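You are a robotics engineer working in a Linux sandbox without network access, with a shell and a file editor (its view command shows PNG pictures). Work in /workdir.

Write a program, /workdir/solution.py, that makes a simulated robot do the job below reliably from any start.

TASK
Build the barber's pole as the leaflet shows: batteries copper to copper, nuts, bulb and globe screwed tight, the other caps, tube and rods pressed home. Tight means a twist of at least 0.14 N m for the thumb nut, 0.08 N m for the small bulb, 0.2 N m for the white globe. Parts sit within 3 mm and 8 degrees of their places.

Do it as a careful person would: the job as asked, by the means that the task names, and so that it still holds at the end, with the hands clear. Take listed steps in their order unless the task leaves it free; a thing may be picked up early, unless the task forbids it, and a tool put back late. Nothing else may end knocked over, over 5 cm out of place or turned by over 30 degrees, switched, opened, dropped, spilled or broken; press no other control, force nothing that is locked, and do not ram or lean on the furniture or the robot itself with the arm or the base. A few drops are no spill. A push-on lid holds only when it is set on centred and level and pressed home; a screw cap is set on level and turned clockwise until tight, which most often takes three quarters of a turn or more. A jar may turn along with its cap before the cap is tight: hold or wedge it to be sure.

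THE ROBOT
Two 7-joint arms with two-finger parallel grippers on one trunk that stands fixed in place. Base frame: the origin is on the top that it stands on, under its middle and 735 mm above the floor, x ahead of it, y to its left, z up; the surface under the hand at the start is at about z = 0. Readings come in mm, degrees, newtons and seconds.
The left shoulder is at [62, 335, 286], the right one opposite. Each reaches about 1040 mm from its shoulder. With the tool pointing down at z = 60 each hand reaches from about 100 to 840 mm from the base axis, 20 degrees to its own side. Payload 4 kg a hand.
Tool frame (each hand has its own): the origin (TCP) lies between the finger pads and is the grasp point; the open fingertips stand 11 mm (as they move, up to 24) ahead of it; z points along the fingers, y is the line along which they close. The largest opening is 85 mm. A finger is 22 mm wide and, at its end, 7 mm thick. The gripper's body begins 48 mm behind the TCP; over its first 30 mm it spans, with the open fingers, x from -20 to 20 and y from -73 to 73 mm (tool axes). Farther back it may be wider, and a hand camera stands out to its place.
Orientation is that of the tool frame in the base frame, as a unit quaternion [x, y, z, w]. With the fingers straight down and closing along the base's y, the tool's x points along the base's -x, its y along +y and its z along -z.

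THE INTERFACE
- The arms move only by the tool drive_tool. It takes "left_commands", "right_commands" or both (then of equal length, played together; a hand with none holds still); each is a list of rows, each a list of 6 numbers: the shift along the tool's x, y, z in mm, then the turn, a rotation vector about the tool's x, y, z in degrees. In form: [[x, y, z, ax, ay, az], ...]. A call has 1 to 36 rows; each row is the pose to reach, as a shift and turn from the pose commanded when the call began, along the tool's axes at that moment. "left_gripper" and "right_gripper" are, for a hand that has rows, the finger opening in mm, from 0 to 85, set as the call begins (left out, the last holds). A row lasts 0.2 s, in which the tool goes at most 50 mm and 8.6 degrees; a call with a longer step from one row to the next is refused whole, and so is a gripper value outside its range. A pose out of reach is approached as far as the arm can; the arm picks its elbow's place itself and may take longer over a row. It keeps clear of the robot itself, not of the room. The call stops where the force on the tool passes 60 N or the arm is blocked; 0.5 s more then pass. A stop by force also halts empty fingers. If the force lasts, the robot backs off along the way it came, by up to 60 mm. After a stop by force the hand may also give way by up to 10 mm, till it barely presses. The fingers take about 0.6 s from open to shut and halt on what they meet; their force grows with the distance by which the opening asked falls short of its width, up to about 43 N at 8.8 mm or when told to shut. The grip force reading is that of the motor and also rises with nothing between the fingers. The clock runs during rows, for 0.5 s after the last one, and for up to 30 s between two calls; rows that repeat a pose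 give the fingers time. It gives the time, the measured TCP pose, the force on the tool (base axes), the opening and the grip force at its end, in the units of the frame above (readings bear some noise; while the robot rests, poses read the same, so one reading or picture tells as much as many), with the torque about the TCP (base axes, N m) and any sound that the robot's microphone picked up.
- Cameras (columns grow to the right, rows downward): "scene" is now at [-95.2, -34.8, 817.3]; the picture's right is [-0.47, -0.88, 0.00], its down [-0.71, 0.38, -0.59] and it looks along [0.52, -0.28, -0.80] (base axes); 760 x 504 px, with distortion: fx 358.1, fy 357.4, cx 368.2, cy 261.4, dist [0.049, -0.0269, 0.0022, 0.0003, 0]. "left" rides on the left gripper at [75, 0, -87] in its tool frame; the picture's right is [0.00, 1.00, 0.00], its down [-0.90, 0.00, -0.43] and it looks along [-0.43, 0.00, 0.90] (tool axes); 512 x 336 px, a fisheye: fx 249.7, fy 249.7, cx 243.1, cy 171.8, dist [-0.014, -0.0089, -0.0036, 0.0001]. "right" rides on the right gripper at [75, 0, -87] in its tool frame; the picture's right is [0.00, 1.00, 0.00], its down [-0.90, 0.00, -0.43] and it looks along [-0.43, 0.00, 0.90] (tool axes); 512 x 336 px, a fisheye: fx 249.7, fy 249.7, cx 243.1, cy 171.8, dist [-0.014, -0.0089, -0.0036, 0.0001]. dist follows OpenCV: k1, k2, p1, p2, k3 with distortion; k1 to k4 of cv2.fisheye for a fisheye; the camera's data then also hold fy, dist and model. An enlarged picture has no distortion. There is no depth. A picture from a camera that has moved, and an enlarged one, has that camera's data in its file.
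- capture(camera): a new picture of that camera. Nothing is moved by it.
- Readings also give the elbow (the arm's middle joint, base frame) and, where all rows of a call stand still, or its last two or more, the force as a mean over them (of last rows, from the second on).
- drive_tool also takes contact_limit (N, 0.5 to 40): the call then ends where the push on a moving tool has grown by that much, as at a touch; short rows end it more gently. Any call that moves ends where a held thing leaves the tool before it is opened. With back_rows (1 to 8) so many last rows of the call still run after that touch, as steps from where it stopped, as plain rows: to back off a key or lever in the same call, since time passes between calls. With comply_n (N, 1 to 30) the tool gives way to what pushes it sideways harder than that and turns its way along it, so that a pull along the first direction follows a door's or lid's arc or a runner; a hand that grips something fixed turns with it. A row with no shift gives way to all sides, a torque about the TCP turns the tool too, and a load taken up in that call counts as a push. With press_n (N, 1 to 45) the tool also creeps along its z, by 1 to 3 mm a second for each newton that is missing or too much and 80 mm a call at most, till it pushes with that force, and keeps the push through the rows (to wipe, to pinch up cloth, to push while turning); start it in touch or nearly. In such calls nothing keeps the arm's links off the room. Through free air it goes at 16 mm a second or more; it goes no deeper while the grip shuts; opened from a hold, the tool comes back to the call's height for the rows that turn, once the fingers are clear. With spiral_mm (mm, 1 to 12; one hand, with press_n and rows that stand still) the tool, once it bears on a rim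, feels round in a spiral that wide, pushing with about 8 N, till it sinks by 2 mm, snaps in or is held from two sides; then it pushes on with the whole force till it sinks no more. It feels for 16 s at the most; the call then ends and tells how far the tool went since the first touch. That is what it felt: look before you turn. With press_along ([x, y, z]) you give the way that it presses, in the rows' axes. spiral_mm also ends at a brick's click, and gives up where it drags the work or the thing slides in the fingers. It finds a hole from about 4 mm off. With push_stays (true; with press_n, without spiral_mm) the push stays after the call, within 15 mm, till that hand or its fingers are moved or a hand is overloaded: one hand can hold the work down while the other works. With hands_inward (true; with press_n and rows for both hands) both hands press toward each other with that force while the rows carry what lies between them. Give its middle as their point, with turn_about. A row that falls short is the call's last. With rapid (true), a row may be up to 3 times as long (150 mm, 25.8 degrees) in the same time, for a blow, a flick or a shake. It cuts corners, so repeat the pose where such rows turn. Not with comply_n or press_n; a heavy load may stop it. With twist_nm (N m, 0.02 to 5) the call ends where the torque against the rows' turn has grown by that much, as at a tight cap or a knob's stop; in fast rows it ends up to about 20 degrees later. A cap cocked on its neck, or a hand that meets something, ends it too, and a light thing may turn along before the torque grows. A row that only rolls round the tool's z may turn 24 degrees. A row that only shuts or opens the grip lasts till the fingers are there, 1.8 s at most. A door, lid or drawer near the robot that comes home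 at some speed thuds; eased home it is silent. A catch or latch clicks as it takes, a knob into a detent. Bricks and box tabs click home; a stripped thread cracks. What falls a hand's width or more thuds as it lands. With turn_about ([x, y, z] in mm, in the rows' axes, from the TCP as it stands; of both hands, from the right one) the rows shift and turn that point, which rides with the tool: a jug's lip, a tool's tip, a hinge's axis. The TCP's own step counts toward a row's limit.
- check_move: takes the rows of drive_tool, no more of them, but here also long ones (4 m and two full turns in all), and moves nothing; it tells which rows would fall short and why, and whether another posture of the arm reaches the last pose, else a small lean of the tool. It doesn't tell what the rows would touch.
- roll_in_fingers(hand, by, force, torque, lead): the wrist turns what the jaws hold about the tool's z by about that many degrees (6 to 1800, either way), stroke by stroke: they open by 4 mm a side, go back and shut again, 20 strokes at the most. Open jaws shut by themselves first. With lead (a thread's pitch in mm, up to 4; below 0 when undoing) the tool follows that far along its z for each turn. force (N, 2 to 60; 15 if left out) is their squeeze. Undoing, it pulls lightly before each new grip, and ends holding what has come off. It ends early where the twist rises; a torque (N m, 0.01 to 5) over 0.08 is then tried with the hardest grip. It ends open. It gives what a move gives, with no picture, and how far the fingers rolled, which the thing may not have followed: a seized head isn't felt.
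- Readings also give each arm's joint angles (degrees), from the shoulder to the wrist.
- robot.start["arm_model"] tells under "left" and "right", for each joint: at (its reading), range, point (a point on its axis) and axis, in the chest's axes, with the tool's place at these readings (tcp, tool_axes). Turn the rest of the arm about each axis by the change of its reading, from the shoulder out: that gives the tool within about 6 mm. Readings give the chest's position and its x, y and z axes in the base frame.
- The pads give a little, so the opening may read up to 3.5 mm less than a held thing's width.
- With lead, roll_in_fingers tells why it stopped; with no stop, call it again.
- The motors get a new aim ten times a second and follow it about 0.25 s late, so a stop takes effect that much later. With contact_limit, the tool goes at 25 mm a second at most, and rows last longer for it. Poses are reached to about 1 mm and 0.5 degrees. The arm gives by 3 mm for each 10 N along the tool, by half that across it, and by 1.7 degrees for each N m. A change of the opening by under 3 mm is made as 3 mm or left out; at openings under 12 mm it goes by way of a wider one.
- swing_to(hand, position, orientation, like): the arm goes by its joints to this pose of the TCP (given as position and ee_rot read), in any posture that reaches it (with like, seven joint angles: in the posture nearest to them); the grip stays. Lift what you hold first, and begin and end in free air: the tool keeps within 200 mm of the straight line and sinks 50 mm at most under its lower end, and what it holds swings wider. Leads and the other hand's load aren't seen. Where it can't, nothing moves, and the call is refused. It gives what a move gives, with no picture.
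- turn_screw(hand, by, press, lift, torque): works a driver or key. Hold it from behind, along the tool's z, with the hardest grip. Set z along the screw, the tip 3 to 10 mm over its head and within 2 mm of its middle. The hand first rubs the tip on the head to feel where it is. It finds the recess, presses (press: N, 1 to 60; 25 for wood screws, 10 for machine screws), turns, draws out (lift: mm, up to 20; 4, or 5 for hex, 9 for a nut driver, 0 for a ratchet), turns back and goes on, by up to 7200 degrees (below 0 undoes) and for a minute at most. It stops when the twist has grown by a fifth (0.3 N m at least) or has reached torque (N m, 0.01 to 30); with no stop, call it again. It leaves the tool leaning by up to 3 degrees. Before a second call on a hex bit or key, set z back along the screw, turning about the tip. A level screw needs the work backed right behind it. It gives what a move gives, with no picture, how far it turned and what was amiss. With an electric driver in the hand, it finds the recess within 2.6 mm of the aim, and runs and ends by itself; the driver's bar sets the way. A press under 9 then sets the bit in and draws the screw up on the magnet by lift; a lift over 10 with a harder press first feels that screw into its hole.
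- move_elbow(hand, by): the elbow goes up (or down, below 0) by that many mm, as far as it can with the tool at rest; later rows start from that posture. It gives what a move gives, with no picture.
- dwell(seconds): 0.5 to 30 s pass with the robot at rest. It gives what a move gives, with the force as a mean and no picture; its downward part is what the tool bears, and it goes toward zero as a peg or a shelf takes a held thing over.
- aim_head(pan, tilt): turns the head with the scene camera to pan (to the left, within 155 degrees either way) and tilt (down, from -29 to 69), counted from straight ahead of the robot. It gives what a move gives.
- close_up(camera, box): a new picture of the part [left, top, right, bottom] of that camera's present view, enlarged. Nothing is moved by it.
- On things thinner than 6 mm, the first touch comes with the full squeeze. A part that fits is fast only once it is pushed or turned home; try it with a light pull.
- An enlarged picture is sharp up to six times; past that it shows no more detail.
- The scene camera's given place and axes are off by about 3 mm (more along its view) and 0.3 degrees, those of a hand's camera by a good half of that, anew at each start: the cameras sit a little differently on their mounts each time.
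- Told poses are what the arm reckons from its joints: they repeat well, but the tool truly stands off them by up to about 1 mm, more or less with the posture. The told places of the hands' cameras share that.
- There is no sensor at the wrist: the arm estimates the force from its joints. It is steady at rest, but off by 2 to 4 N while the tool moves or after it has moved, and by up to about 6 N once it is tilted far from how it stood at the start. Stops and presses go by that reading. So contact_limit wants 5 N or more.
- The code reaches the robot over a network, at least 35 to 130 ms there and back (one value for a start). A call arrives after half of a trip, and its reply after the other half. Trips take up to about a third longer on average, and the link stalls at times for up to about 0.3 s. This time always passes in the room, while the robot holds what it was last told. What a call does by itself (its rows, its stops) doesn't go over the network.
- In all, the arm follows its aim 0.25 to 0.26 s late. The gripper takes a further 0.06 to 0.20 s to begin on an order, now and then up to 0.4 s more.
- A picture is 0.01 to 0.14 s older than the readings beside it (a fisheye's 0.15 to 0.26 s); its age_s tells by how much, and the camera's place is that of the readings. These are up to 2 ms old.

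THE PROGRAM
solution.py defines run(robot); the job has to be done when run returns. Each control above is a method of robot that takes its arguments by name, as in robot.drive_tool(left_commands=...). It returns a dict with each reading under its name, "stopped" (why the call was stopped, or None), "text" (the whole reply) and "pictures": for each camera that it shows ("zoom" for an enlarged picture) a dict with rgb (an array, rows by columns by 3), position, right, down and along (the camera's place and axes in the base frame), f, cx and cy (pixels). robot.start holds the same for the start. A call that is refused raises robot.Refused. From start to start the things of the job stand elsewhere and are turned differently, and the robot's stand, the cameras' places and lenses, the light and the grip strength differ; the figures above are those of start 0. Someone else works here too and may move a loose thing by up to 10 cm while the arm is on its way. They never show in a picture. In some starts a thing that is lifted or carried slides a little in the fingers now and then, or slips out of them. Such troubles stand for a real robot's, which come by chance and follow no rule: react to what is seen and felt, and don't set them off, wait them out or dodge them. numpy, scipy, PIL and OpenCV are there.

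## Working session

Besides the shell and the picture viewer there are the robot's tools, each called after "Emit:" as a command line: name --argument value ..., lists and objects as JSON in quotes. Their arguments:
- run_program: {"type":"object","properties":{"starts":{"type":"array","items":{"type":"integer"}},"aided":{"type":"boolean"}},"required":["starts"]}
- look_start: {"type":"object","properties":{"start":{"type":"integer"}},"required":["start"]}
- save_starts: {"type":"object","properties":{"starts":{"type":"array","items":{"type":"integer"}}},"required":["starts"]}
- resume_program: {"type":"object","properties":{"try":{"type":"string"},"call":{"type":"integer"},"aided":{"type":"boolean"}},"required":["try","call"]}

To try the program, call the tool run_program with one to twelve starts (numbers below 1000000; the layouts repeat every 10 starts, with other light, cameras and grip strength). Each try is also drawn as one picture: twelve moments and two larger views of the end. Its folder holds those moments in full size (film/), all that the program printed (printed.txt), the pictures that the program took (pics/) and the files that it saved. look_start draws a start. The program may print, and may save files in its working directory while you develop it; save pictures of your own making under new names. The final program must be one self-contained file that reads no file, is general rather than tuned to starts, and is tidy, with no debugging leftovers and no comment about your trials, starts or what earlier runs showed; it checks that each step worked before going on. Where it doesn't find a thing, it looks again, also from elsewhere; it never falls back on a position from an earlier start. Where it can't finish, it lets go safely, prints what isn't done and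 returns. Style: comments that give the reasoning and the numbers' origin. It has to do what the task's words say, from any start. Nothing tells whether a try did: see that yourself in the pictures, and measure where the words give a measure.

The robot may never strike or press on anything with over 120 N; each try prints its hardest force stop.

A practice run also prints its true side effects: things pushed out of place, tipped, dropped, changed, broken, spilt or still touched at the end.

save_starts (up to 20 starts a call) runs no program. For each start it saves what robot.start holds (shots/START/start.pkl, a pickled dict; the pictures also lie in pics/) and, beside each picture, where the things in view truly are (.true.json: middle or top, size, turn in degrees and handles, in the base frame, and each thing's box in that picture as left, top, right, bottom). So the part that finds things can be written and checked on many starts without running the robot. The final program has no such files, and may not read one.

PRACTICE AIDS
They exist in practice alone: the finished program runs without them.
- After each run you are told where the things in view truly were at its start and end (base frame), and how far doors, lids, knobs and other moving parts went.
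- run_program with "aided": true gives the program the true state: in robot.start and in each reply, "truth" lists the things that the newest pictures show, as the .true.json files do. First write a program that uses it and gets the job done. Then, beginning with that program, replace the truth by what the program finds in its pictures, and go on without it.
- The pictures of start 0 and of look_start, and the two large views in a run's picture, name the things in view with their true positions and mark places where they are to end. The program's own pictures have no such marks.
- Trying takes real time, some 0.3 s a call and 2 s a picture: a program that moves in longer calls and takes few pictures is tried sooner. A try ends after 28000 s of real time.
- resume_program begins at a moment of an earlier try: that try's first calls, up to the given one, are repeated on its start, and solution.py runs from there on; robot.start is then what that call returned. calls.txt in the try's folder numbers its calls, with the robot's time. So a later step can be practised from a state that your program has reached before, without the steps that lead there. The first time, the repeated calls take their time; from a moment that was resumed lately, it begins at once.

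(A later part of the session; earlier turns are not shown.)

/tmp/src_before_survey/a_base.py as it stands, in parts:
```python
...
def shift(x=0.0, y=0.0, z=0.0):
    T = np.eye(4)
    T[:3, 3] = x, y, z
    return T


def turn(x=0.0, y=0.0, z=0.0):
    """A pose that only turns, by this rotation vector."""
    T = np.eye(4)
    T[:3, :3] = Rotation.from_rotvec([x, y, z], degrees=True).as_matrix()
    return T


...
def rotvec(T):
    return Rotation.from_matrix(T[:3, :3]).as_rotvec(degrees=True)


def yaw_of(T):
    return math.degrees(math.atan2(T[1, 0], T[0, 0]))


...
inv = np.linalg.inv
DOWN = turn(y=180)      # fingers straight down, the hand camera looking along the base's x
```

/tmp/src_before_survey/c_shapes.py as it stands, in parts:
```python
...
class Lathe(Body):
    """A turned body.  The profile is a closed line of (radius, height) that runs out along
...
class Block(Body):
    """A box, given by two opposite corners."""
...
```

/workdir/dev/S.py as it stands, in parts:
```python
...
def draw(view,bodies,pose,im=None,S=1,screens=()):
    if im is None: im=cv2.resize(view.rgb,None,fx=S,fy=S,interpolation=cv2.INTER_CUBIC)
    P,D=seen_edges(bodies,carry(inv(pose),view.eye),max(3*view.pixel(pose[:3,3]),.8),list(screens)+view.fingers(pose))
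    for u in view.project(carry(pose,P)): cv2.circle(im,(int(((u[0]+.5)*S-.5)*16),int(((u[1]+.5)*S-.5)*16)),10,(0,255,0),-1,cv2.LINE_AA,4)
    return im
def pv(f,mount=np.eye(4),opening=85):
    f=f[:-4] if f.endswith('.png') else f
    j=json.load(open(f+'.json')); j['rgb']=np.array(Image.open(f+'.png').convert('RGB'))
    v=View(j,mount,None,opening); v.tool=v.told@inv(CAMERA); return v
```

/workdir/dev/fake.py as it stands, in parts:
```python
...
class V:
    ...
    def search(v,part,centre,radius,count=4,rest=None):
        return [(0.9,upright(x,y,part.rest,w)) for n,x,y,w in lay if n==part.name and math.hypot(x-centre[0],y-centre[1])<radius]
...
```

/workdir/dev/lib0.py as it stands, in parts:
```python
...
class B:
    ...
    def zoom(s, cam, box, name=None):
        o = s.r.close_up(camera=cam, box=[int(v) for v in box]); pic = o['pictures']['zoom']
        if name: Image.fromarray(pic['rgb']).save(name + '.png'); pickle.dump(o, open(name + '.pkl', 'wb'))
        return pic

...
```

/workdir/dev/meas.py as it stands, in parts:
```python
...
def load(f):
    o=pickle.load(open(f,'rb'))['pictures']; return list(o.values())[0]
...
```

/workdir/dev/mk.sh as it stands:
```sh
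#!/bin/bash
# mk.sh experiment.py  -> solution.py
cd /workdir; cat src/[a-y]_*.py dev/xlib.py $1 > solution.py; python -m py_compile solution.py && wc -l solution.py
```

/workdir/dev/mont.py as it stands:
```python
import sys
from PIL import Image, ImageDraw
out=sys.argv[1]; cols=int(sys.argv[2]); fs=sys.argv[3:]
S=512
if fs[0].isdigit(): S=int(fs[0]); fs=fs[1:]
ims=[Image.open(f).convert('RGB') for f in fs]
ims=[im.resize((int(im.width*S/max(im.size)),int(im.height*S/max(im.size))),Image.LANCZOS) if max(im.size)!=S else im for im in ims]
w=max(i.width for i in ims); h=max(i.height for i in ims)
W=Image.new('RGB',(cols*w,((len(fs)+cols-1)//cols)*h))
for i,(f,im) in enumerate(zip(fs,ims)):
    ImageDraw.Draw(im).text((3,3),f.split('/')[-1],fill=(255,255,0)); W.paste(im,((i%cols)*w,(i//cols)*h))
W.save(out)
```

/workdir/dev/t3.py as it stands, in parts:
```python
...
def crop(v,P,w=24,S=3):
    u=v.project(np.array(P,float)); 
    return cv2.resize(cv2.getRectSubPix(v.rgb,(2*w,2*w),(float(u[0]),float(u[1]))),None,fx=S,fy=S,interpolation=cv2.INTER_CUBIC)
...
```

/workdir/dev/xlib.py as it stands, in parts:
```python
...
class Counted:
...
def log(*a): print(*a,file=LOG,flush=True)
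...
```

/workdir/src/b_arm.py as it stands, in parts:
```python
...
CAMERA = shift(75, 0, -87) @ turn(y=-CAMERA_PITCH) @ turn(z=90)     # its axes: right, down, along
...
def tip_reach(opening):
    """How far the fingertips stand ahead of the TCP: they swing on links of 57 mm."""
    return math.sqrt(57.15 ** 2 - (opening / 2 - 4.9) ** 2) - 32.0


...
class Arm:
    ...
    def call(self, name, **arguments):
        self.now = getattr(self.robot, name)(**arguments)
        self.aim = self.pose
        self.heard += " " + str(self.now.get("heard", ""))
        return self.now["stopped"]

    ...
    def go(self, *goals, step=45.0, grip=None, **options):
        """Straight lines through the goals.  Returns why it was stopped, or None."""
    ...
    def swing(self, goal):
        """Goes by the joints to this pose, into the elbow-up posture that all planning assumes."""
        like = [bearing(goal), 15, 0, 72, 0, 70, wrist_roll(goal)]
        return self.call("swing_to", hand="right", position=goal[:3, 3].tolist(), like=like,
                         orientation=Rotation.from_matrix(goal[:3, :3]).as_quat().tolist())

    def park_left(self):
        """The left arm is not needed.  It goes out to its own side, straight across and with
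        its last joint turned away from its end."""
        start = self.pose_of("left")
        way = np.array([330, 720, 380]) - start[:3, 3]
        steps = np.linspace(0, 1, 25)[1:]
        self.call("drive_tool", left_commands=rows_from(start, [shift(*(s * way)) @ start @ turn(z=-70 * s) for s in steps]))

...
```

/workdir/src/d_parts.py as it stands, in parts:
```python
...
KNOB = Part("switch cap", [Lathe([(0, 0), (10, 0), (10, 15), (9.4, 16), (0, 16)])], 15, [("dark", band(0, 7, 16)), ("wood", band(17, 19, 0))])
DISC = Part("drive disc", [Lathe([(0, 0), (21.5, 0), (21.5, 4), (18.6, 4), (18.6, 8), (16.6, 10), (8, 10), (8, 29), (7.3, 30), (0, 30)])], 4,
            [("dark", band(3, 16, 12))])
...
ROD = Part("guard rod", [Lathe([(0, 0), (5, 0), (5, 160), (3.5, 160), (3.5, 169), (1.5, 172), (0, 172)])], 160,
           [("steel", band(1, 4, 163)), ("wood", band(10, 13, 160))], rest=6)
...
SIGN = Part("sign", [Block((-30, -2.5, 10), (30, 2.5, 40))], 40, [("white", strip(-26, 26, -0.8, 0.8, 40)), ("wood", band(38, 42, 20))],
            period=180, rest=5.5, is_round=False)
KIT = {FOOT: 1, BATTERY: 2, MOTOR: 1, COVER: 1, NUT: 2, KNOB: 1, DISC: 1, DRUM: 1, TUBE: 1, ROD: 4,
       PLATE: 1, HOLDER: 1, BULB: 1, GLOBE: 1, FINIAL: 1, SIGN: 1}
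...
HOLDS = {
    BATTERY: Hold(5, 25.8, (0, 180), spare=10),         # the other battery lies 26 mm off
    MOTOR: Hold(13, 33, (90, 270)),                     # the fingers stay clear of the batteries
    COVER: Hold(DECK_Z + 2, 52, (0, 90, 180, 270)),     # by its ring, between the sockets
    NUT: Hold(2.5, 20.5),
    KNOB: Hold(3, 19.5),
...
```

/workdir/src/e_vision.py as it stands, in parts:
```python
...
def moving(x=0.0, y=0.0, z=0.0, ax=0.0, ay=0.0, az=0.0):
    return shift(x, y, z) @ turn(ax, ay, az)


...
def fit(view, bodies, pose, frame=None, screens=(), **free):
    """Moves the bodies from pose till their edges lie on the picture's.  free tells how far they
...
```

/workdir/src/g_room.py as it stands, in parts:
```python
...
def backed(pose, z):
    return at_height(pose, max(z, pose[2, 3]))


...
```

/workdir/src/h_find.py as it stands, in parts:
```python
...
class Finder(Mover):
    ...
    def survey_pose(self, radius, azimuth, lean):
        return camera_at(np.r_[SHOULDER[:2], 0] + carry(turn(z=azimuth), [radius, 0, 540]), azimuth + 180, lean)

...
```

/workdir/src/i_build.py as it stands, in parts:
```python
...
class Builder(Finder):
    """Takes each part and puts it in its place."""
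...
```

```bash
cd /workdir; ls runs/*/*.pkl | awk -F/ '{print $2}' | uniq -c; python - <<'E'
import pickle,glob
for d in ('003','005','006','007_start12','009','012','015'):
    f=sorted(glob.glob('runs/%s*/*.pkl'%d))
    if f:
        r=pickle.load(open(f[0],'rb')); print(f[0],type(r),list(r)[:30] if isinstance(r,dict) else len(r))
E
```

```text
      4 002_start0
     11 003_start0
     32 004_start0
     10 005_start0
      1 006_start7
      1 007_start10
      1 007_start11
      1 007_start12
      1 007_start13
      1 007_start14
      1 007_start15
      1 007_start16
      1 007_start17
      1 007_start18
      1 007_start19
      1 010_start0
     28 011_start0
      1 017_start0
      2 018_start0
      2 019_start0
      5 022_start0
     16 023_start10
     16 023_start20
      3 025_start40
      2 028_start41
runs/003_start0/all.pkl <class 'dict'> ['stopped', 'text', '1.14 times; it has an f, cx and cy of its own', 'pictures']
runs/005_start0/bat_a.pkl <class 'dict'> ['stopped', 'text', '2.51 times; it has an f, cx and cy of its own', 'pictures']
runs/006_start7/survey.pkl <class 'list'> 7
runs/007_start12/survey.pkl <class 'list'> 8
```

```bash
cd /workdir; cat > x/e15.py <<'E'
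def run(robot):
    b=Builder(Counted(robot)); arm=b.arm
    arm.park_left(); arm.go(backed(arm.aim, 400)); arm.swing(b.survey_pose(*b.SURVEY[0]))
    def look(tag):
        p=robot.close_up(camera='right',box=[200,100,300,200])['pictures']['zoom']
        C=shift(*p['position']); C[:3,:3]=Rotation.from_matrix(np.c_[p['right'],p['down'],p['along']]).as_matrix()
        T=arm.pose; N=T@CAMERA
        log(tag,T[:3,3].round(1),'yaw %.0f'%yaw_of(T),'tool',(inv(T)@C-CAMERA)[:3,3].round(2),'base',(C-N)[:3,3].round(2),'rot',rotvec(inv(N)@C).round(2),rotvec(C@inv(N)).round(2),'err',(T-arm.aim)[:3,3].round(1))
    for x,y,z,yaw,lean in ((450,-200,260,180,0),(450,-200,260,90,0),(450,-200,260,270,0),(450,-200,260,300,0),(680,-450,230,180,0),(680,-450,230,100,0),(250,0,260,230,0),(450,-200,260,180,30)):
        G=shift(x,y,z)@turn(z=yaw)@DOWN@turn(y=lean)
        arm.go(G); look('now  '); 
        if yaw in (90,270): arm.call('dwell',seconds=1); look('later')
E
dev/mk.sh x/e15.py
```

```text
1409 solution.py
```

Emit:
run_program --starts '[52,58]'

```text
start 52: the program ran to its end; ended at 46 s after 24 calls; force stops 0; side effects: none; picture: runs/030_start52/film.png
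truly, at the start (base frame, mm): iron pole foot middle [416.0, -204.0, 30.0], turned 128.0 degrees; gear motor middle [612.0, -236.0, 24.0], turned 131.0 degrees; round battery middle [635.0, -534.0, 19.0], turned 132.0 degrees; round battery middle [674.0, -499.0, 19.0], turned 132.0 degrees; red pole cover middle [556.0, -360.0, 23.0], turned 129.0 degrees; striped drum middle [263.0, -141.0, 70.0], turned 141.0 degrees; open sign middle [145.0, 96.0, 25.0], turned 127.0 degrees; thumb nut middle [600.0, -135.0, 7.0], turned 118.0 degrees; thumb nut middle [674.0, -192.0, 7.0], turned 142.0 degrees; ribbed switch cap middle [312.0, 192.0, 8.0], turned 158.0 degrees; drive disc middle [816.0, -346.0, 15.0], turned 152.0 degrees; clear tube middle [190.0, -42.0, 80.0], turned 138.0 degrees; guard rod middle [154.0, -156.0, 92.0], turned 131.0 degrees; guard rod middle [127.0, -125.0, 92.0], turned 131.0 degrees; guard rod middle [101.0, -95.0, 92.0], turned 131.0 degrees; guard rod middle [75.0, -65.0, 92.0], turned 131.0 degrees
truly, at the end (base frame, mm): iron pole foot middle [416.0, -204.0, 30.0], turned 128.0 degrees; gear motor middle [612.0, -236.0, 24.0], turned 131.0 degrees; round battery middle [635.0, -534.0, 19.0], turned 132.0 degrees; round battery middle [674.0, -499.0, 19.0], turned 132.0 degrees; red pole cover middle [556.0, -360.0, 23.0], turned 129.0 degrees; striped drum middle [263.0, -141.0, 70.0], turned 141.0 degrees; open sign middle [145.0, 96.0, 25.0], turned 127.0 degrees; thumb nut middle [600.0, -135.0, 7.0], turned 118.0 degrees; thumb nut middle [674.0, -192.0, 7.0], turned 142.0 degrees; ribbed switch cap middle [312.0, 192.0, 8.0], turned 158.0 degrees; drive disc middle [816.0, -346.0, 15.0], turned 152.0 degrees; clear tube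 middle [190.0, -42.0, 80.0], turned 138.0 degrees; guard rod middle [154.0, -156.0, 92.0], turned 131.0 degrees; guard rod middle [127.0, -125.0, 92.0], turned 131.0 degrees; guard rod middle [101.0, -95.0, 92.0], turned 131.0 degrees; guard rod middle [75.0, -65.0, 92.0], turned 131.0 degrees

start 58: the program ran to its end; ended at 46 s after 24 calls; force stops 0; side effects: none; picture: runs/030_start58/film.png
truly, at the start (base frame, mm): iron pole foot middle [448.0, -192.0, 30.0], turned 135.0 degrees; gear motor middle [582.0, -150.0, 24.0], turned 146.0 degrees; round battery middle [663.0, -476.0, 19.0], turned 113.0 degrees; round battery middle [711.0, -456.0, 19.0], turned 113.0 degrees; red pole cover middle [546.0, -364.0, 23.0], turned 135.0 degrees; striped drum middle [275.0, -230.0, 70.0], turned 115.0 degrees; open sign middle [157.0, 104.0, 25.0], turned 136.0 degrees; thumb nut middle [630.0, -250.0, 7.0], turned 108.0 degrees; thumb nut middle [712.0, -222.0, 7.0], turned 162.0 degrees; ribbed switch cap middle [379.0, 108.0, 8.0], turned 107.0 degrees; drive disc middle [724.0, -357.0, 15.0], turned 155.0 degrees; clear tube middle [210.0, -69.0, 80.0], turned 135.0 degrees; guard rod middle [182.0, -165.0, 92.0], turned 142.0 degrees; guard rod middle [150.0, -140.0, 92.0], turned 142.0 degrees; guard rod middle [119.0, -116.0, 92.0], turned 142.0 degrees; guard rod middle [87.0, -91.0, 92.0], turned 142.0 degrees
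truly, at the end (base frame, mm): iron pole foot middle [448.0, -192.0, 30.0], turned 135.0 degrees; gear motor middle [582.0, -150.0, 24.0], turned 146.0 degrees; round battery middle [663.0, -476.0, 19.0], turned 113.0 degrees; round battery middle [711.0, -456.0, 19.0], turned 113.0 degrees; red pole cover middle [546.0, -364.0, 23.0], turned 135.0 degrees; striped drum middle [275.0, -230.0, 70.0], turned 115.0 degrees; open sign middle [157.0, 104.0, 25.0], turned 136.0 degrees; thumb nut middle [630.0, -250.0, 7.0], turned 108.0 degrees; thumb nut middle [712.0, -222.0, 7.0], turned 162.0 degrees; ribbed switch cap middle [379.0, 108.0, 8.0], turned 107.0 degrees; drive disc middle [724.0, -357.0, 15.0], turned 155.0 degrees; clear tube middle [210.0, -69.0, 80.0], turned 135.0 degrees; guard rod middle [182.0, -165.0, 92.0], turned 142.0 degrees; guard rod middle [150.0, -140.0, 92.0], turned 142.0 degrees; guard rod middle [119.0, -116.0, 92.0], turned 142.0 degrees; guard rod middle [87.0, -91.0, 92.0], turned 142.0 degrees
```

```bash
cd /workdir; cat runs/030_start52/log.txt runs/030_start58/log.txt
```

```text
now   [ 447.7 -201.1  259.6] yaw 0 tool [1.43 0.08 0.34] base [ 1.43 -0.07 -0.35] rot [ 0.03 -0.17 -0.03] [ 0.17 -0.03 -0.05] err [-1.2 -0.6 -0.2]
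now   [ 449.7 -200.7  259.8] yaw -90 tool [-0.05 -1.41  0.49] base [ 1.41  0.05 -0.49] rot [-0.1   0.04 -0.07] [0.1  0.01 0.08] err [-0.2 -0.3 -0.1]
later [ 449.8 -200.8  259.7] yaw -90 tool [ 0.06 -1.3   0.49] base [ 1.3  -0.05 -0.49] rot [-0.09  0.04 -0.01] [0.09 0.03 0.03] err [0. 0. 0.]
now   [ 449.9 -200.1  260.4] yaw 90 tool [0.08 1.02 0.5 ] base [ 1.02  0.08 -0.49] rot [ 0.09 -0.02  0.1 ] [ 0.09 -0.02 -0.1 ] err [-0.1 -0.1  0.2]
later [ 449.7 -200.2  260.3] yaw 90 tool [0.28 1.21 0.3 ] base [ 1.21  0.28 -0.29] rot [0.09 0.01 0.03] [ 0.09 -0.02 -0.02] err [0. 0. 0.]
now   [ 450.3 -200.5  260.1] yaw 120 tool [-0.01  1.29  0.48] base [ 1.12  0.64 -0.48] rot [ 0.03 -0.01  0.07] [ 0.03 -0.01 -0.06] err [ 0.2 -0.2  0.1]
now   [ 680.2 -450.2  229. ] yaw -0 tool [ 0.9  -0.45  0.2 ] base [ 0.9   0.45 -0.2 ] rot [ 0.05  0.   -0.06] [ 0.03 -0.05  0.06] err [ 0.1 -0.1 -0.5]
now   [ 680.6 -449.3  230.3] yaw -80 tool [ 0.15 -0.99  0.31] base [ 1.    0.02 -0.3 ] rot [-0.1   0.02  0.08] [ 0.09  0.07 -0.06] err [0.3 0.3 0.2]
now   [249.5   0.4 259.2] yaw 50 tool [1.07 1.01 0.1 ] base [ 1.46  0.17 -0.1 ] rot [ 0.03 -0.14  0.05] [ 0.09  0.06 -0.11] err [-0.2  0.2 -0.4]
now   [ 449.1 -200.4  259.2] yaw 0 tool [1.25 0.21 0.96] base [ 1.57 -0.21 -0.21] rot [-0.03 -0.13 -0.03] [0.13 0.03 0.04] err [-0.4 -0.2 -0.4]
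now   [ 450.  -200.   260.1] yaw -0 tool [-0.44  0.64  0.5 ] base [-0.45 -0.64 -0.5 ] rot [ 0.11 -0.01 -0.02] [ 0.02 -0.11  0.01] err [0.  0.  0.1]
now   [ 450.  -200.2  259.4] yaw -90 tool [1.08 0.66 0.09] base [-0.66 -1.08 -0.09] rot [ 0.03 -0.04 -0.1 ] [-0.03 -0.08  0.07] err [ 0.  -0.1 -0.3]
later [ 450.  -200.4  259.5] yaw -90 tool [0.98 0.68 0.19] base [-0.68 -0.98 -0.19] rot [ 0.04 -0.08 -0.04] [-0.04 -0.09  0.  ] err [0. 0. 0.]
now   [ 450.1 -200.4  260.5] yaw 90 tool [-0.27 -0.17  0.28] base [-0.16 -0.27 -0.28] rot [ 0.06 -0.04  0.03] [ 0.06  0.02 -0.05] err [ 0.1 -0.2  0.2]
later [ 450.2 -200.3  260.4] yaw 90 tool [-0.37 -0.38  0.18] base [-0.38 -0.37 -0.18] rot [ 0.05 -0.01 -0.04] [0.05 0.02 0.03] err [0. 0. 0.]
now   [ 449.9 -199.5  259.9] yaw 120 tool [ 0.18 -0.49  0.55] base [-0.52 -0.09 -0.55] rot [-0.02 -0.04  0.01] [-0.04  0.01 -0.03] err [-0.1  0.3 -0.1]
now   [ 679.1 -450.   228.3] yaw -0 tool [0.  0.1 0.5] base [ 0.  -0.1 -0.5] rot [ 0.04  0.11 -0.09] [-0.06 -0.04  0.13] err [-0.4  0.  -0.8]
now   [ 680.5 -449.9  229.6] yaw -80 tool [0.72 0.75 0.09] base [-0.61 -0.84 -0.09] rot [ 0.01  0.01 -0.06] [-0.   -0.02  0.06] err [ 0.2  0.1 -0.2]
now   [249.   -0.6 259.4] yaw 50 tool [-0.3   0.01 -0.03] base [-0.19 -0.23  0.03] rot [ 0.02  0.03 -0.06] [ 0.02 -0.01  0.07] err [-0.5 -0.3 -0.3]
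now   [ 450.1 -200.7  259.1] yaw -0 tool [-0.28  0.39 -0.43] base [-0.45 -0.39  0.23] rot [ 0.13  0.06 -0.01] [-0.06 -0.13  0.  ] err [ 0.1 -0.4 -0.4]
```

```bash
cd /workdir; tail -5 runs/024_start10/log.txt | cut -c1-200;  tail -5 runs/024_start20/log.txt | cut -c1-200; python - <<'E'
from PIL import Image
ims=[Image.open('/workdir/runs/%s/film.png'%d).crop((0,600,1280,1000)) for d in ('024_start10','024_start20','029_start58')]
o=Image.new('RGB',(1280,1200))
for i,m in enumerate(ims): o.paste(m,(0,400*i))
o.save('/tmp/m.png')
E
cd runs/029_start52/pics; python /workdir/dev/mont.py /tmp/m2.png 4 480 007_zoom.png 009_zoom.png 011_zoom.png 013_zoom.png 015_zoom.png 017_zoom.png 019_zoom.png 021_zoom.png || ls | head -30
```

```text
LOST the guard rod slipped out of the fingers [ 356. -208.  229.] T(362 -233 z-1 y6 t31)
== 11 the guard rod #320 t602
 sight 0.63 [1.1 0.4] -0.2
 locate []
TROUBLE the guard rod is not where it was
LOST the guard rod slipped out of the fingers [ 354. -201.  230.] T(365 -204 z-2 y79 t53)
== 11 the guard rod #273 t530
 sight 0.61 [ 1.  -0.7] 0.0
 locate [(0.15, [362.5, -196.5], 0.0)]
TROUBLE the guard rod is not where it was
000_left.json
000_left.png
000_right.json
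000_right.png
000_scene.json
000_scene.png
007_zoom.json
007_zoom.png
009_zoom.json
009_zoom.png
012_zoom.json
012_zoom.png
014_zoom.json
014_zoom.png
016_zoom.json
016_zoom.png
019_zoom.json
019_zoom.png
021_zoom.json
021_zoom.png
023_zoom.json
023_zoom.png
026_zoom.json
026_zoom.png
028_zoom.json
028_zoom.png
030_zoom.json
030_zoom.png
034_zoom.json
034_zoom.pngTraceback (most recent call last):
  File "/workdir/dev/mont.py", line 6, in <module>
    ims=[Image.open(f).convert('RGB') for f in fs]
         ~~~~~~~~~~^^^
    fp = builtins.open(filename, "rb")
FileNotFoundError: [Errno 2] No such file or directory: '011_zoom.png'
```

View /tmp/m.png

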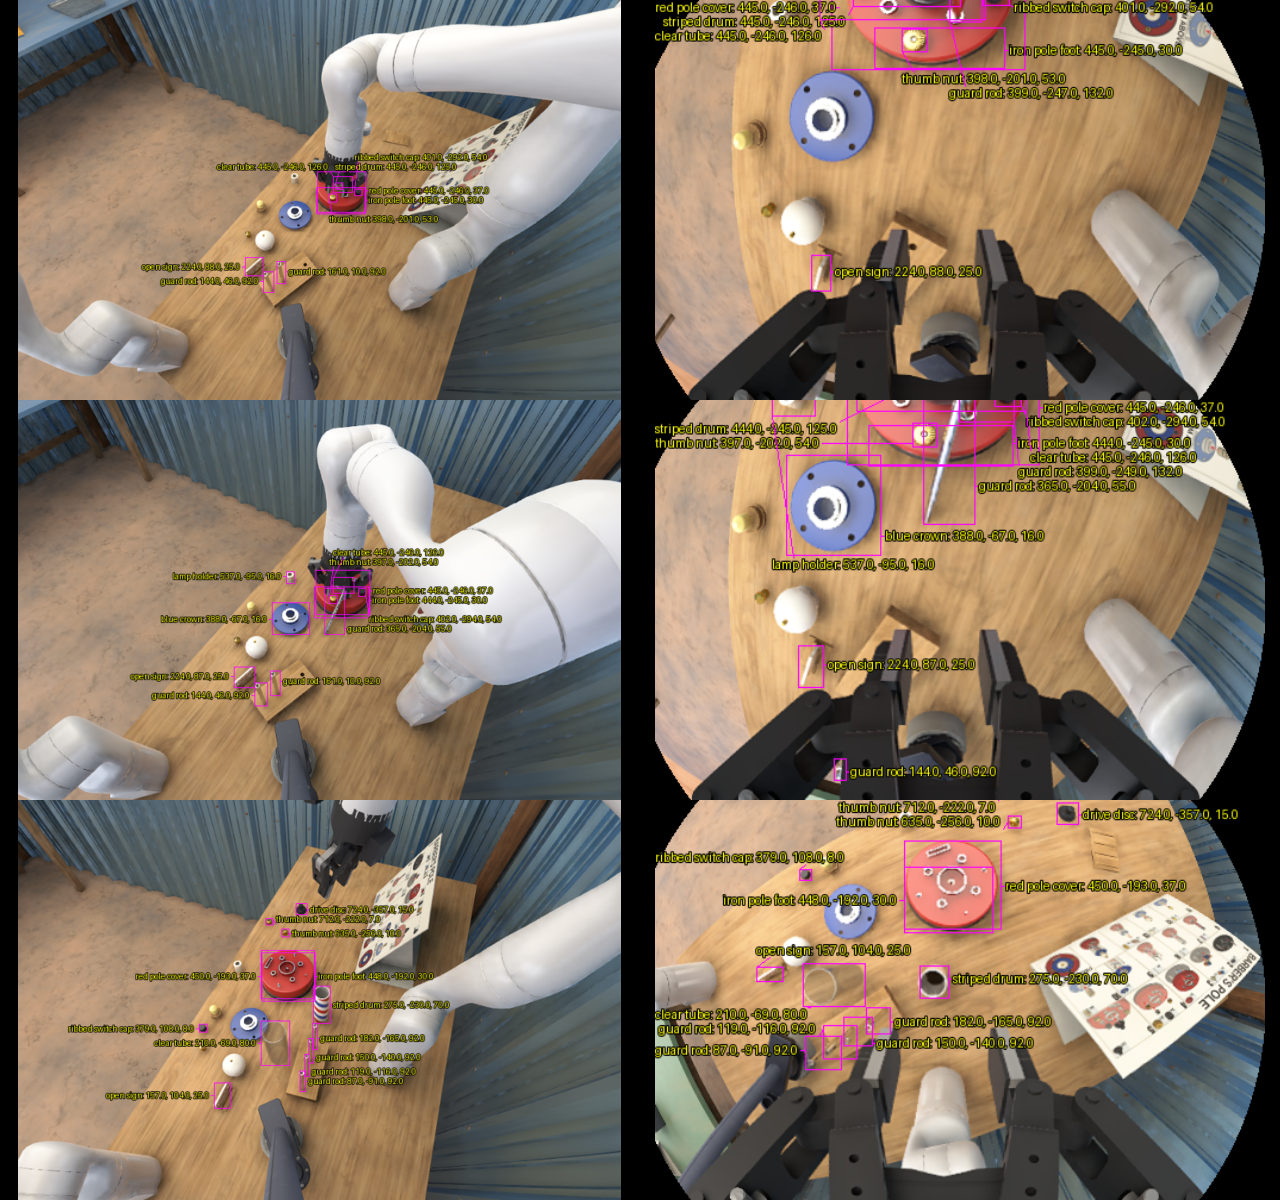

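View /tmp/m2.png

```text
The path /tmp/m2.png does not exist. Please provide a valid path.
```

```bash
cd /workdir/dev; cat > t23.py <<'E'
from S import *
import re
PN={p.name:p for p in KIT}
def pairs(s):
    d='/workdir/runs/029_start%d/'%s
    pics=sorted(glob.glob(d+'pics/*zoom.png')); L=open(d+'log.txt').read().split('\n')
    m=[l for l in L if l.startswith('mount')][0]; a=[float(x) for x in re.findall(r'-?\d+\.\d*',m)]; M=moving(*a[:6])
    calls=[int(l.split()[0]) for l in open(d+'calls.txt') if 'close_up' in l]
    out=[]
    heads=[(i,l) for i,l in enumerate(L) if l.startswith('==')]
    for (i,l),(j,_) in zip(heads,heads[1:]+[(len(L),'')]):
        n0=int(re.search(r'#(\d+)',l).group(1)); k=next((k for k,c in enumerate(calls) if c>n0),None)
        part=PN[re.search(r'the (.*) #',l).group(1)]; lean=0; got=[]
        for x in L[i+1:j]:
            if x.startswith(' plan'): lean=int(x.split()[3])
            if x.startswith((' sight',' close look',' still',' in hand',' steer',' find work',' inspect')):
                if x.startswith(' in hand'): got.append(pics[k])
                k+=1
        if len(got)>1 and 'still' in ' '.join(L[i:j]): out.append((part,lean,got,M))
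    return out
for s in (52,55,58):
  for part,lean,got,M in pairs(s):
    hold=HOLDS[part]; best=None
    bodies=part.bodies if part is not ROD else [Lathe([(0,150)]+[(5,150)]+ROD.bodies[0].profile[2:].tolist())]
    for ln in {lean,-lean}:
      for yaw in hold.yaws or [0]:
        grip=shift(z=hold.tips+11*abs(math.sin(math.radians(ln))))@turn(z=yaw)@DOWN@turn(y=ln)@shift(x=-hold.aside,z=-tip_reach(hold.width))
        res=[]
        for f in got:
            v=pv(f,M,hold.width); T=v.tool
            p,sc=fit(v,bodies,T@inv(grip),frame=T,y=1.5,z=4 if not res else 9)
            res.append((sc,(inv(T)@p-inv(grip))[:3,3]))
        if best is None or res[0][0]>best[0][0]: best=res
    print(s,'%-15s'%part.name,' | '.join('%.2f y%4.1f z%4.1f'%(sc,d[1],d[2]) for sc,d in best))
E
python t23.py
```

```text
52 battery         0.66 y 0.9 z 1.5 | 0.72 y 0.8 z 1.5
52 battery         0.65 y 0.9 z 1.7 | 0.70 y 0.8 z 1.8
52 motor           0.60 y 0.9 z-0.8 | 0.61 y 0.8 z-0.9
52 red cover       0.70 y 0.7 z 0.6 | 0.72 y 0.7 z 0.6
52 thumb nut       0.66 y 0.8 z 0.5 | 0.65 y 0.8 z 0.3
52 thumb nut       0.61 y 0.7 z 0.6 | 0.61 y 0.7 z 0.5
52 switch cap      0.57 y 0.1 z-1.8 | 0.50 y 1.3 z-0.4
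52 drive disc      0.60 y 0.5 z-3.9 | 0.65 y 0.5 z-2.6
52 striped drum    0.47 y 0.9 z 1.0 | 0.54 y 1.1 z 0.6
52 clear tube      0.36 y-0.6 z-1.3 | 0.36 y 0.4 z-1.9
52 guard rod       0.70 y 1.0 z 2.3 | 0.72 y 0.9 z 2.3
52 guard rod       0.71 y 0.8 z 1.6 | 0.65 y 0.8 z 1.6 | 0.67 y 0.8 z 1.7 | 0.66 y 0.8 z 1.6 | 0.47 y 0.8 z 1.6
52 guard rod       0.70 y 0.7 z-0.5 | 0.68 y 0.8 z-0.7
52 guard rod       0.70 y 1.0 z 0.0 | 0.70 y 0.9 z-0.1 | 0.66 y 0.9 z-0.1
52 blue top plate  0.36 y 1.4 z-1.3 | 0.34 y 1.4 z-1.4 | 0.32 y 0.7 z 0.3
52 lamp holder     0.71 y 0.8 z 1.3 | 0.68 y 0.8 z 1.4
52 bulb            0.60 y 1.3 z-1.2 | 0.61 y 1.4 z-1.4
52 white globe     0.56 y 0.9 z-0.1 | 0.58 y 0.8 z-0.1
52 brass finial    0.71 y 0.8 z-0.7 | 0.72 y 0.8 z-0.8 | 0.70 y 0.7 z-0.9
52 sign            0.70 y 0.1 z 3.5 | 0.60 y-1.4 z-2.2 | 0.51 y 0.0 z 4.3
55 battery         0.72 y 0.9 z 0.9 | 0.74 y 0.9 z 0.3
55 battery         0.71 y 1.0 z 0.9 | 0.70 y 1.0 z 1.0
55 motor           0.73 y 0.9 z 1.3 | 0.75 y 0.9 z 1.3
55 red cover       0.09 y 1.0 z-0.9 | 0.65 y 0.9 z 0.5
55 thumb nut       0.64 y 0.9 z 0.7 | 0.64 y 0.9 z 0.4
55 thumb nut       0.64 y 0.7 z 0.8 | 0.59 y 0.7 z 0.7
55 switch cap      0.51 y 0.2 z-2.3 | 0.46 y 1.4 z-1.1
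55 drive disc      0.53 y 0.4 z-1.1 | 0.55 y 0.4 z-1.4
55 striped drum    0.56 y 0.9 z 0.2 | 0.56 y 0.8 z 0.3
55 clear tube      0.56 y 0.9 z 0.5 | 0.57 y 0.9 z 0.5
58 battery         0.62 y-0.2 z-0.4 | 0.60 y-0.2 z-0.5
58 battery         0.69 y-0.2 z 0.6 | 0.72 y-0.2 z 0.4
58 motor           0.74 y-0.2 z 1.9 | 0.73 y-0.1 z 1.7
58 red cover       0.68 y-0.2 z 0.4 | 0.67 y-0.3 z 0.5
```

```bash
cd /workdir/dev; cat >> t23.py <<'E'
ims=[]
for s in (52,55):
  for part,lean,got,M in pairs(s):
    if part not in (KNOB,DISC,SIGN): continue
    hold=HOLDS[part]
    for f in got[:2]:
      best=None
      for ln in {lean,-lean}:
        grip=shift(z=hold.tips+11*abs(math.sin(math.radians(ln))))@turn(z=(hold.yaws or [0])[0])@DOWN@turn(y=ln)@shift(x=-hold.aside,z=-tip_reach(hold.width))
        v=pv(f,M,hold.width); T=v.tool
        p,sc=fit(v,part.bodies,T@inv(grip),frame=T,y=1.5,z=2)
        if best is None or sc>best[0]: best=sc,p,ln,f
      print(part.name,best[2],best[3]); ims.append(draw(v,part.bodies,best[1]))
Image.fromarray(np.vstack([np.hstack([cv2.resize(i,(400,400)) for i in ims[k:k+5]]) for k in (0,5)])).save('/tmp/m.png')
E
sed -i 's/^for s in (52,55,58):/for s in ():/' t23.py; python t23.py
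```

```text
switch cap 0 /workdir/runs/029_start52/pics/241_zoom.png
switch cap 0 /workdir/runs/029_start52/pics/244_zoom.png
drive disc 16 /workdir/runs/029_start52/pics/260_zoom.png
drive disc 16 /workdir/runs/029_start52/pics/263_zoom.png
sign -32 /workdir/runs/029_start52/pics/628_zoom.png
sign -32 /workdir/runs/029_start52/pics/631_zoom.png
switch cap 0 /workdir/runs/029_start55/pics/237_zoom.png
switch cap 0 /workdir/runs/029_start55/pics/240_zoom.png
drive disc 0 /workdir/runs/029_start55/pics/257_zoom.png
drive disc 0 /workdir/runs/029_start55/pics/260_zoom.png
```

View /tmp/m.png

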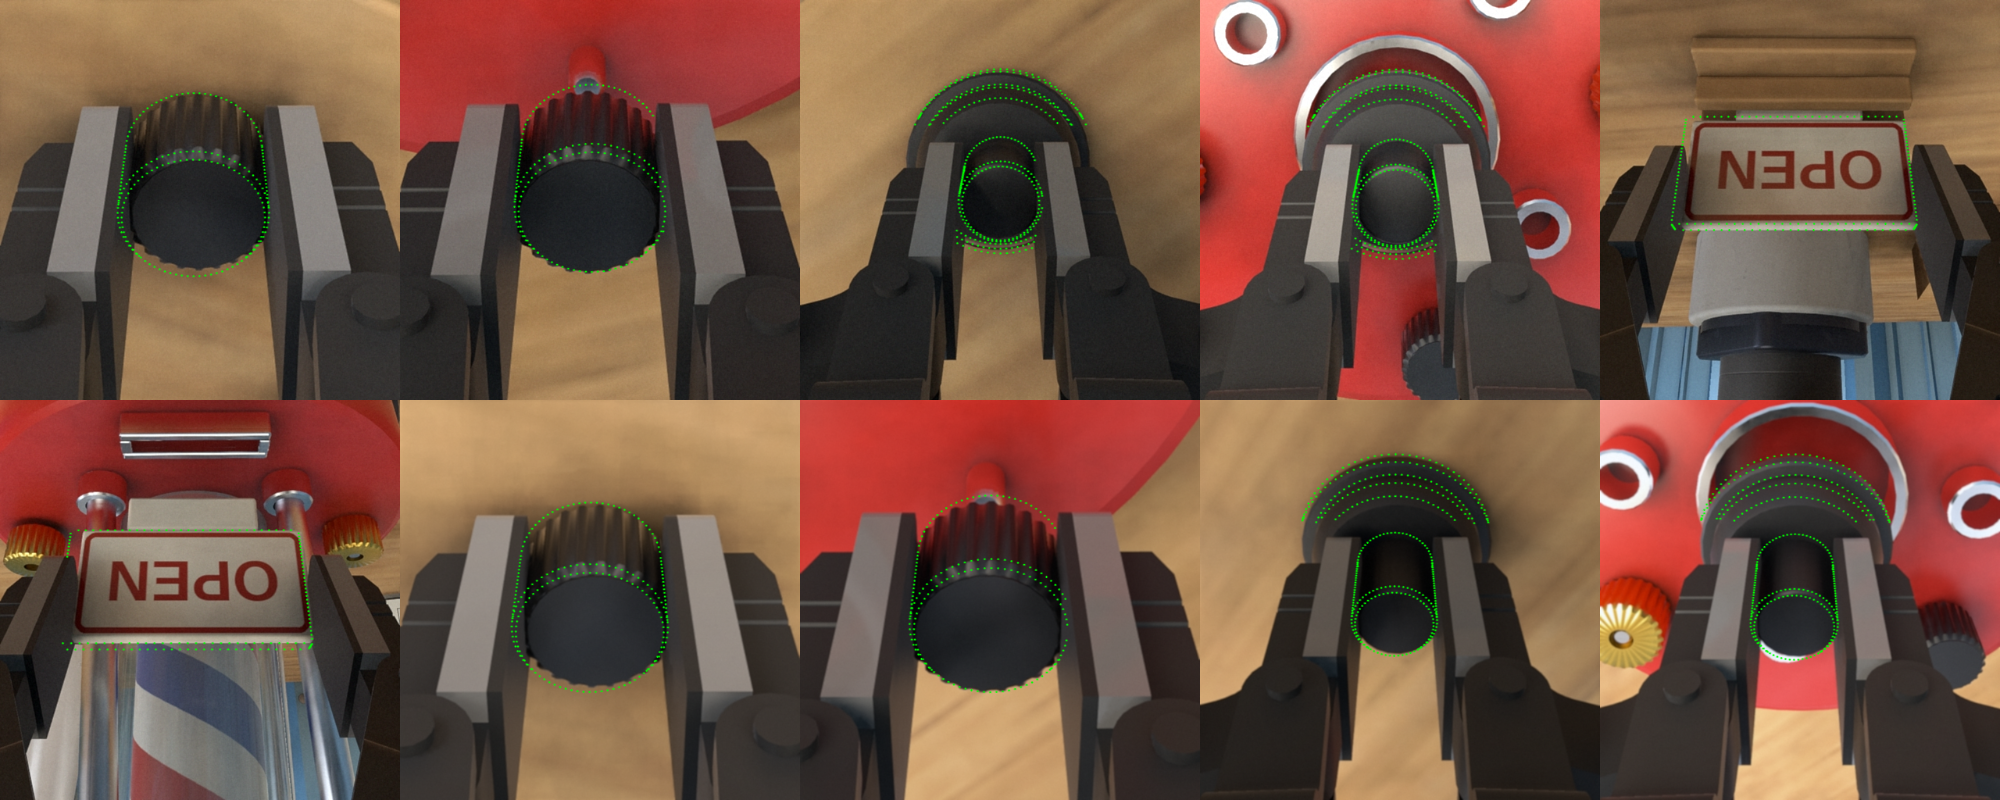

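```bash
cd /workdir/dev; cat > t24.py <<'E'
from S import *
d='/workdir/runs/029_start52/pics/'; M=moving(0.98-.85,0.24,-2.81,0.11,0.04,0.03); hold=HOLDS[SIGN]; ln=-32
grip=shift(z=hold.tips+11*abs(math.sin(math.radians(ln))))@turn(z=90)@DOWN@turn(y=ln)@shift(z=-tip_reach(hold.width))
ims=[]
for w in (29,29.5,30):
  for t in (17,18,19):
    B=[Block((-w,-2.5,10),(w,2.5,40)),Block((-t,-2.5,0),(t,2.5,10))]
    r=[]
    for n in (628,631):
        v=pv(d+'%d_zoom.png'%n,M,60); T=v.tool; P=T@inv(grip)
        p,sc=fit(v,B,P,x=1,y=4,z=3); r.append('%.2f %s'%(sc,(inv(P)@p)[:3,3].round(1)))
        if w==29.5 and t==18: ims.append(draw(v,B,p,S=2))
    print(w,t,r)
Image.fromarray(np.hstack(ims)).save('/tmp/m.png')
hold=HOLDS[KNOB]; grip=shift(z=hold.tips)@DOWN@shift(z=-tip_reach(hold.width))
for r0,r1,h0 in ((10,9.4,15),(9.6,8.6,15),(9.4,8.6,15),(9.4,8.4,14.6),(9.2,8.5,15)):
    B=[Lathe([(0,0),(r0,0),(r0,h0),(r1,16),(0,16)])]; r=[]
    for s,n,MM in ((52,241,M),(52,244,M),(55,237,moving(0.77-.9,-0.92,1.06,0.26,0.3,-0.39)),(55,240,moving(0.77-.9,-0.92,1.06,0.26,0.3,-0.39))):
        v=pv('/workdir/runs/029_start%d/pics/%d_zoom.png'%(s,n),MM,19.5); T=v.tool; P=T@inv(grip)
        p,sc=fit(v,B,P,frame=T,y=1.5,z=4); r.append('%.2f %s'%(sc,(inv(T)@p-inv(grip))[1:3,3].round(1)))
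    print(r0,r1,h0,r)
E
python t24.py
```

```text
29 17 ['0.70 [-0.1  1.6 -2.9]', '0.75 [ 0.2  3.3 -0.9]']
29 18 ['0.70 [-0.1  1.6 -2.9]', '0.82 [ 0.2  3.3 -0.9]']
29 19 ['0.69 [-0.1  1.6 -2.9]', '0.73 [ 0.2  3.2 -0.9]']
29.5 17 ['0.63 [-0.1  3.8 -1.2]', '0.74 [ 0.5  3.8 -1.1]']
29.5 18 ['0.65 [-0.1  3.8 -1.1]', '0.80 [-0.   3.7 -1.1]']
29.5 19 ['0.62 [ 0.4  1.6 -2.9]', '0.75 [-0.1  3.7 -1.1]']
30 17 ['0.60 [ 1.   1.4 -2.8]', '0.73 [ 0.3  3.9 -1.2]']
30 18 ['0.60 [ 0.8  1.7 -2.9]', '0.79 [ 0.2  3.9 -1.2]']
30 19 ['0.60 [-1.1  1.7 -2.9]', '0.72 [-0.8  3.4 -0.9]']
10 9.4 15 ['0.53 [-0.7 -1.8]', '0.49 [ 0.6 -1.6]', '0.48 [-0.6 -2.3]', '0.43 [ 0.7 -1.2]']
9.6 8.6 15 ['0.71 [-0.1 -1. ]', '0.70 [-0.1 -1.2]', '0.69 [ 0.  -1.6]', '0.68 [ 0.  -1.6]']
9.4 8.6 15 ['0.70 [-0.1 -1.1]', '0.69 [-0.1 -1.2]', '0.70 [ 0.  -1.6]', '0.68 [ 0.  -1.8]']
9.4 8.4 14.6 ['0.63 [-0.1 -1.1]', '0.64 [-0.1 -1.3]', '0.66 [ 0.  -1.7]', '0.63 [ 0.  -1.8]']
9.2 8.5 15 ['0.61 [-0.1 -1.1]', '0.61 [-0.1 -1.3]', '0.65 [ 0.  -1.8]', '0.62 [ 0.  -1.8]']
```

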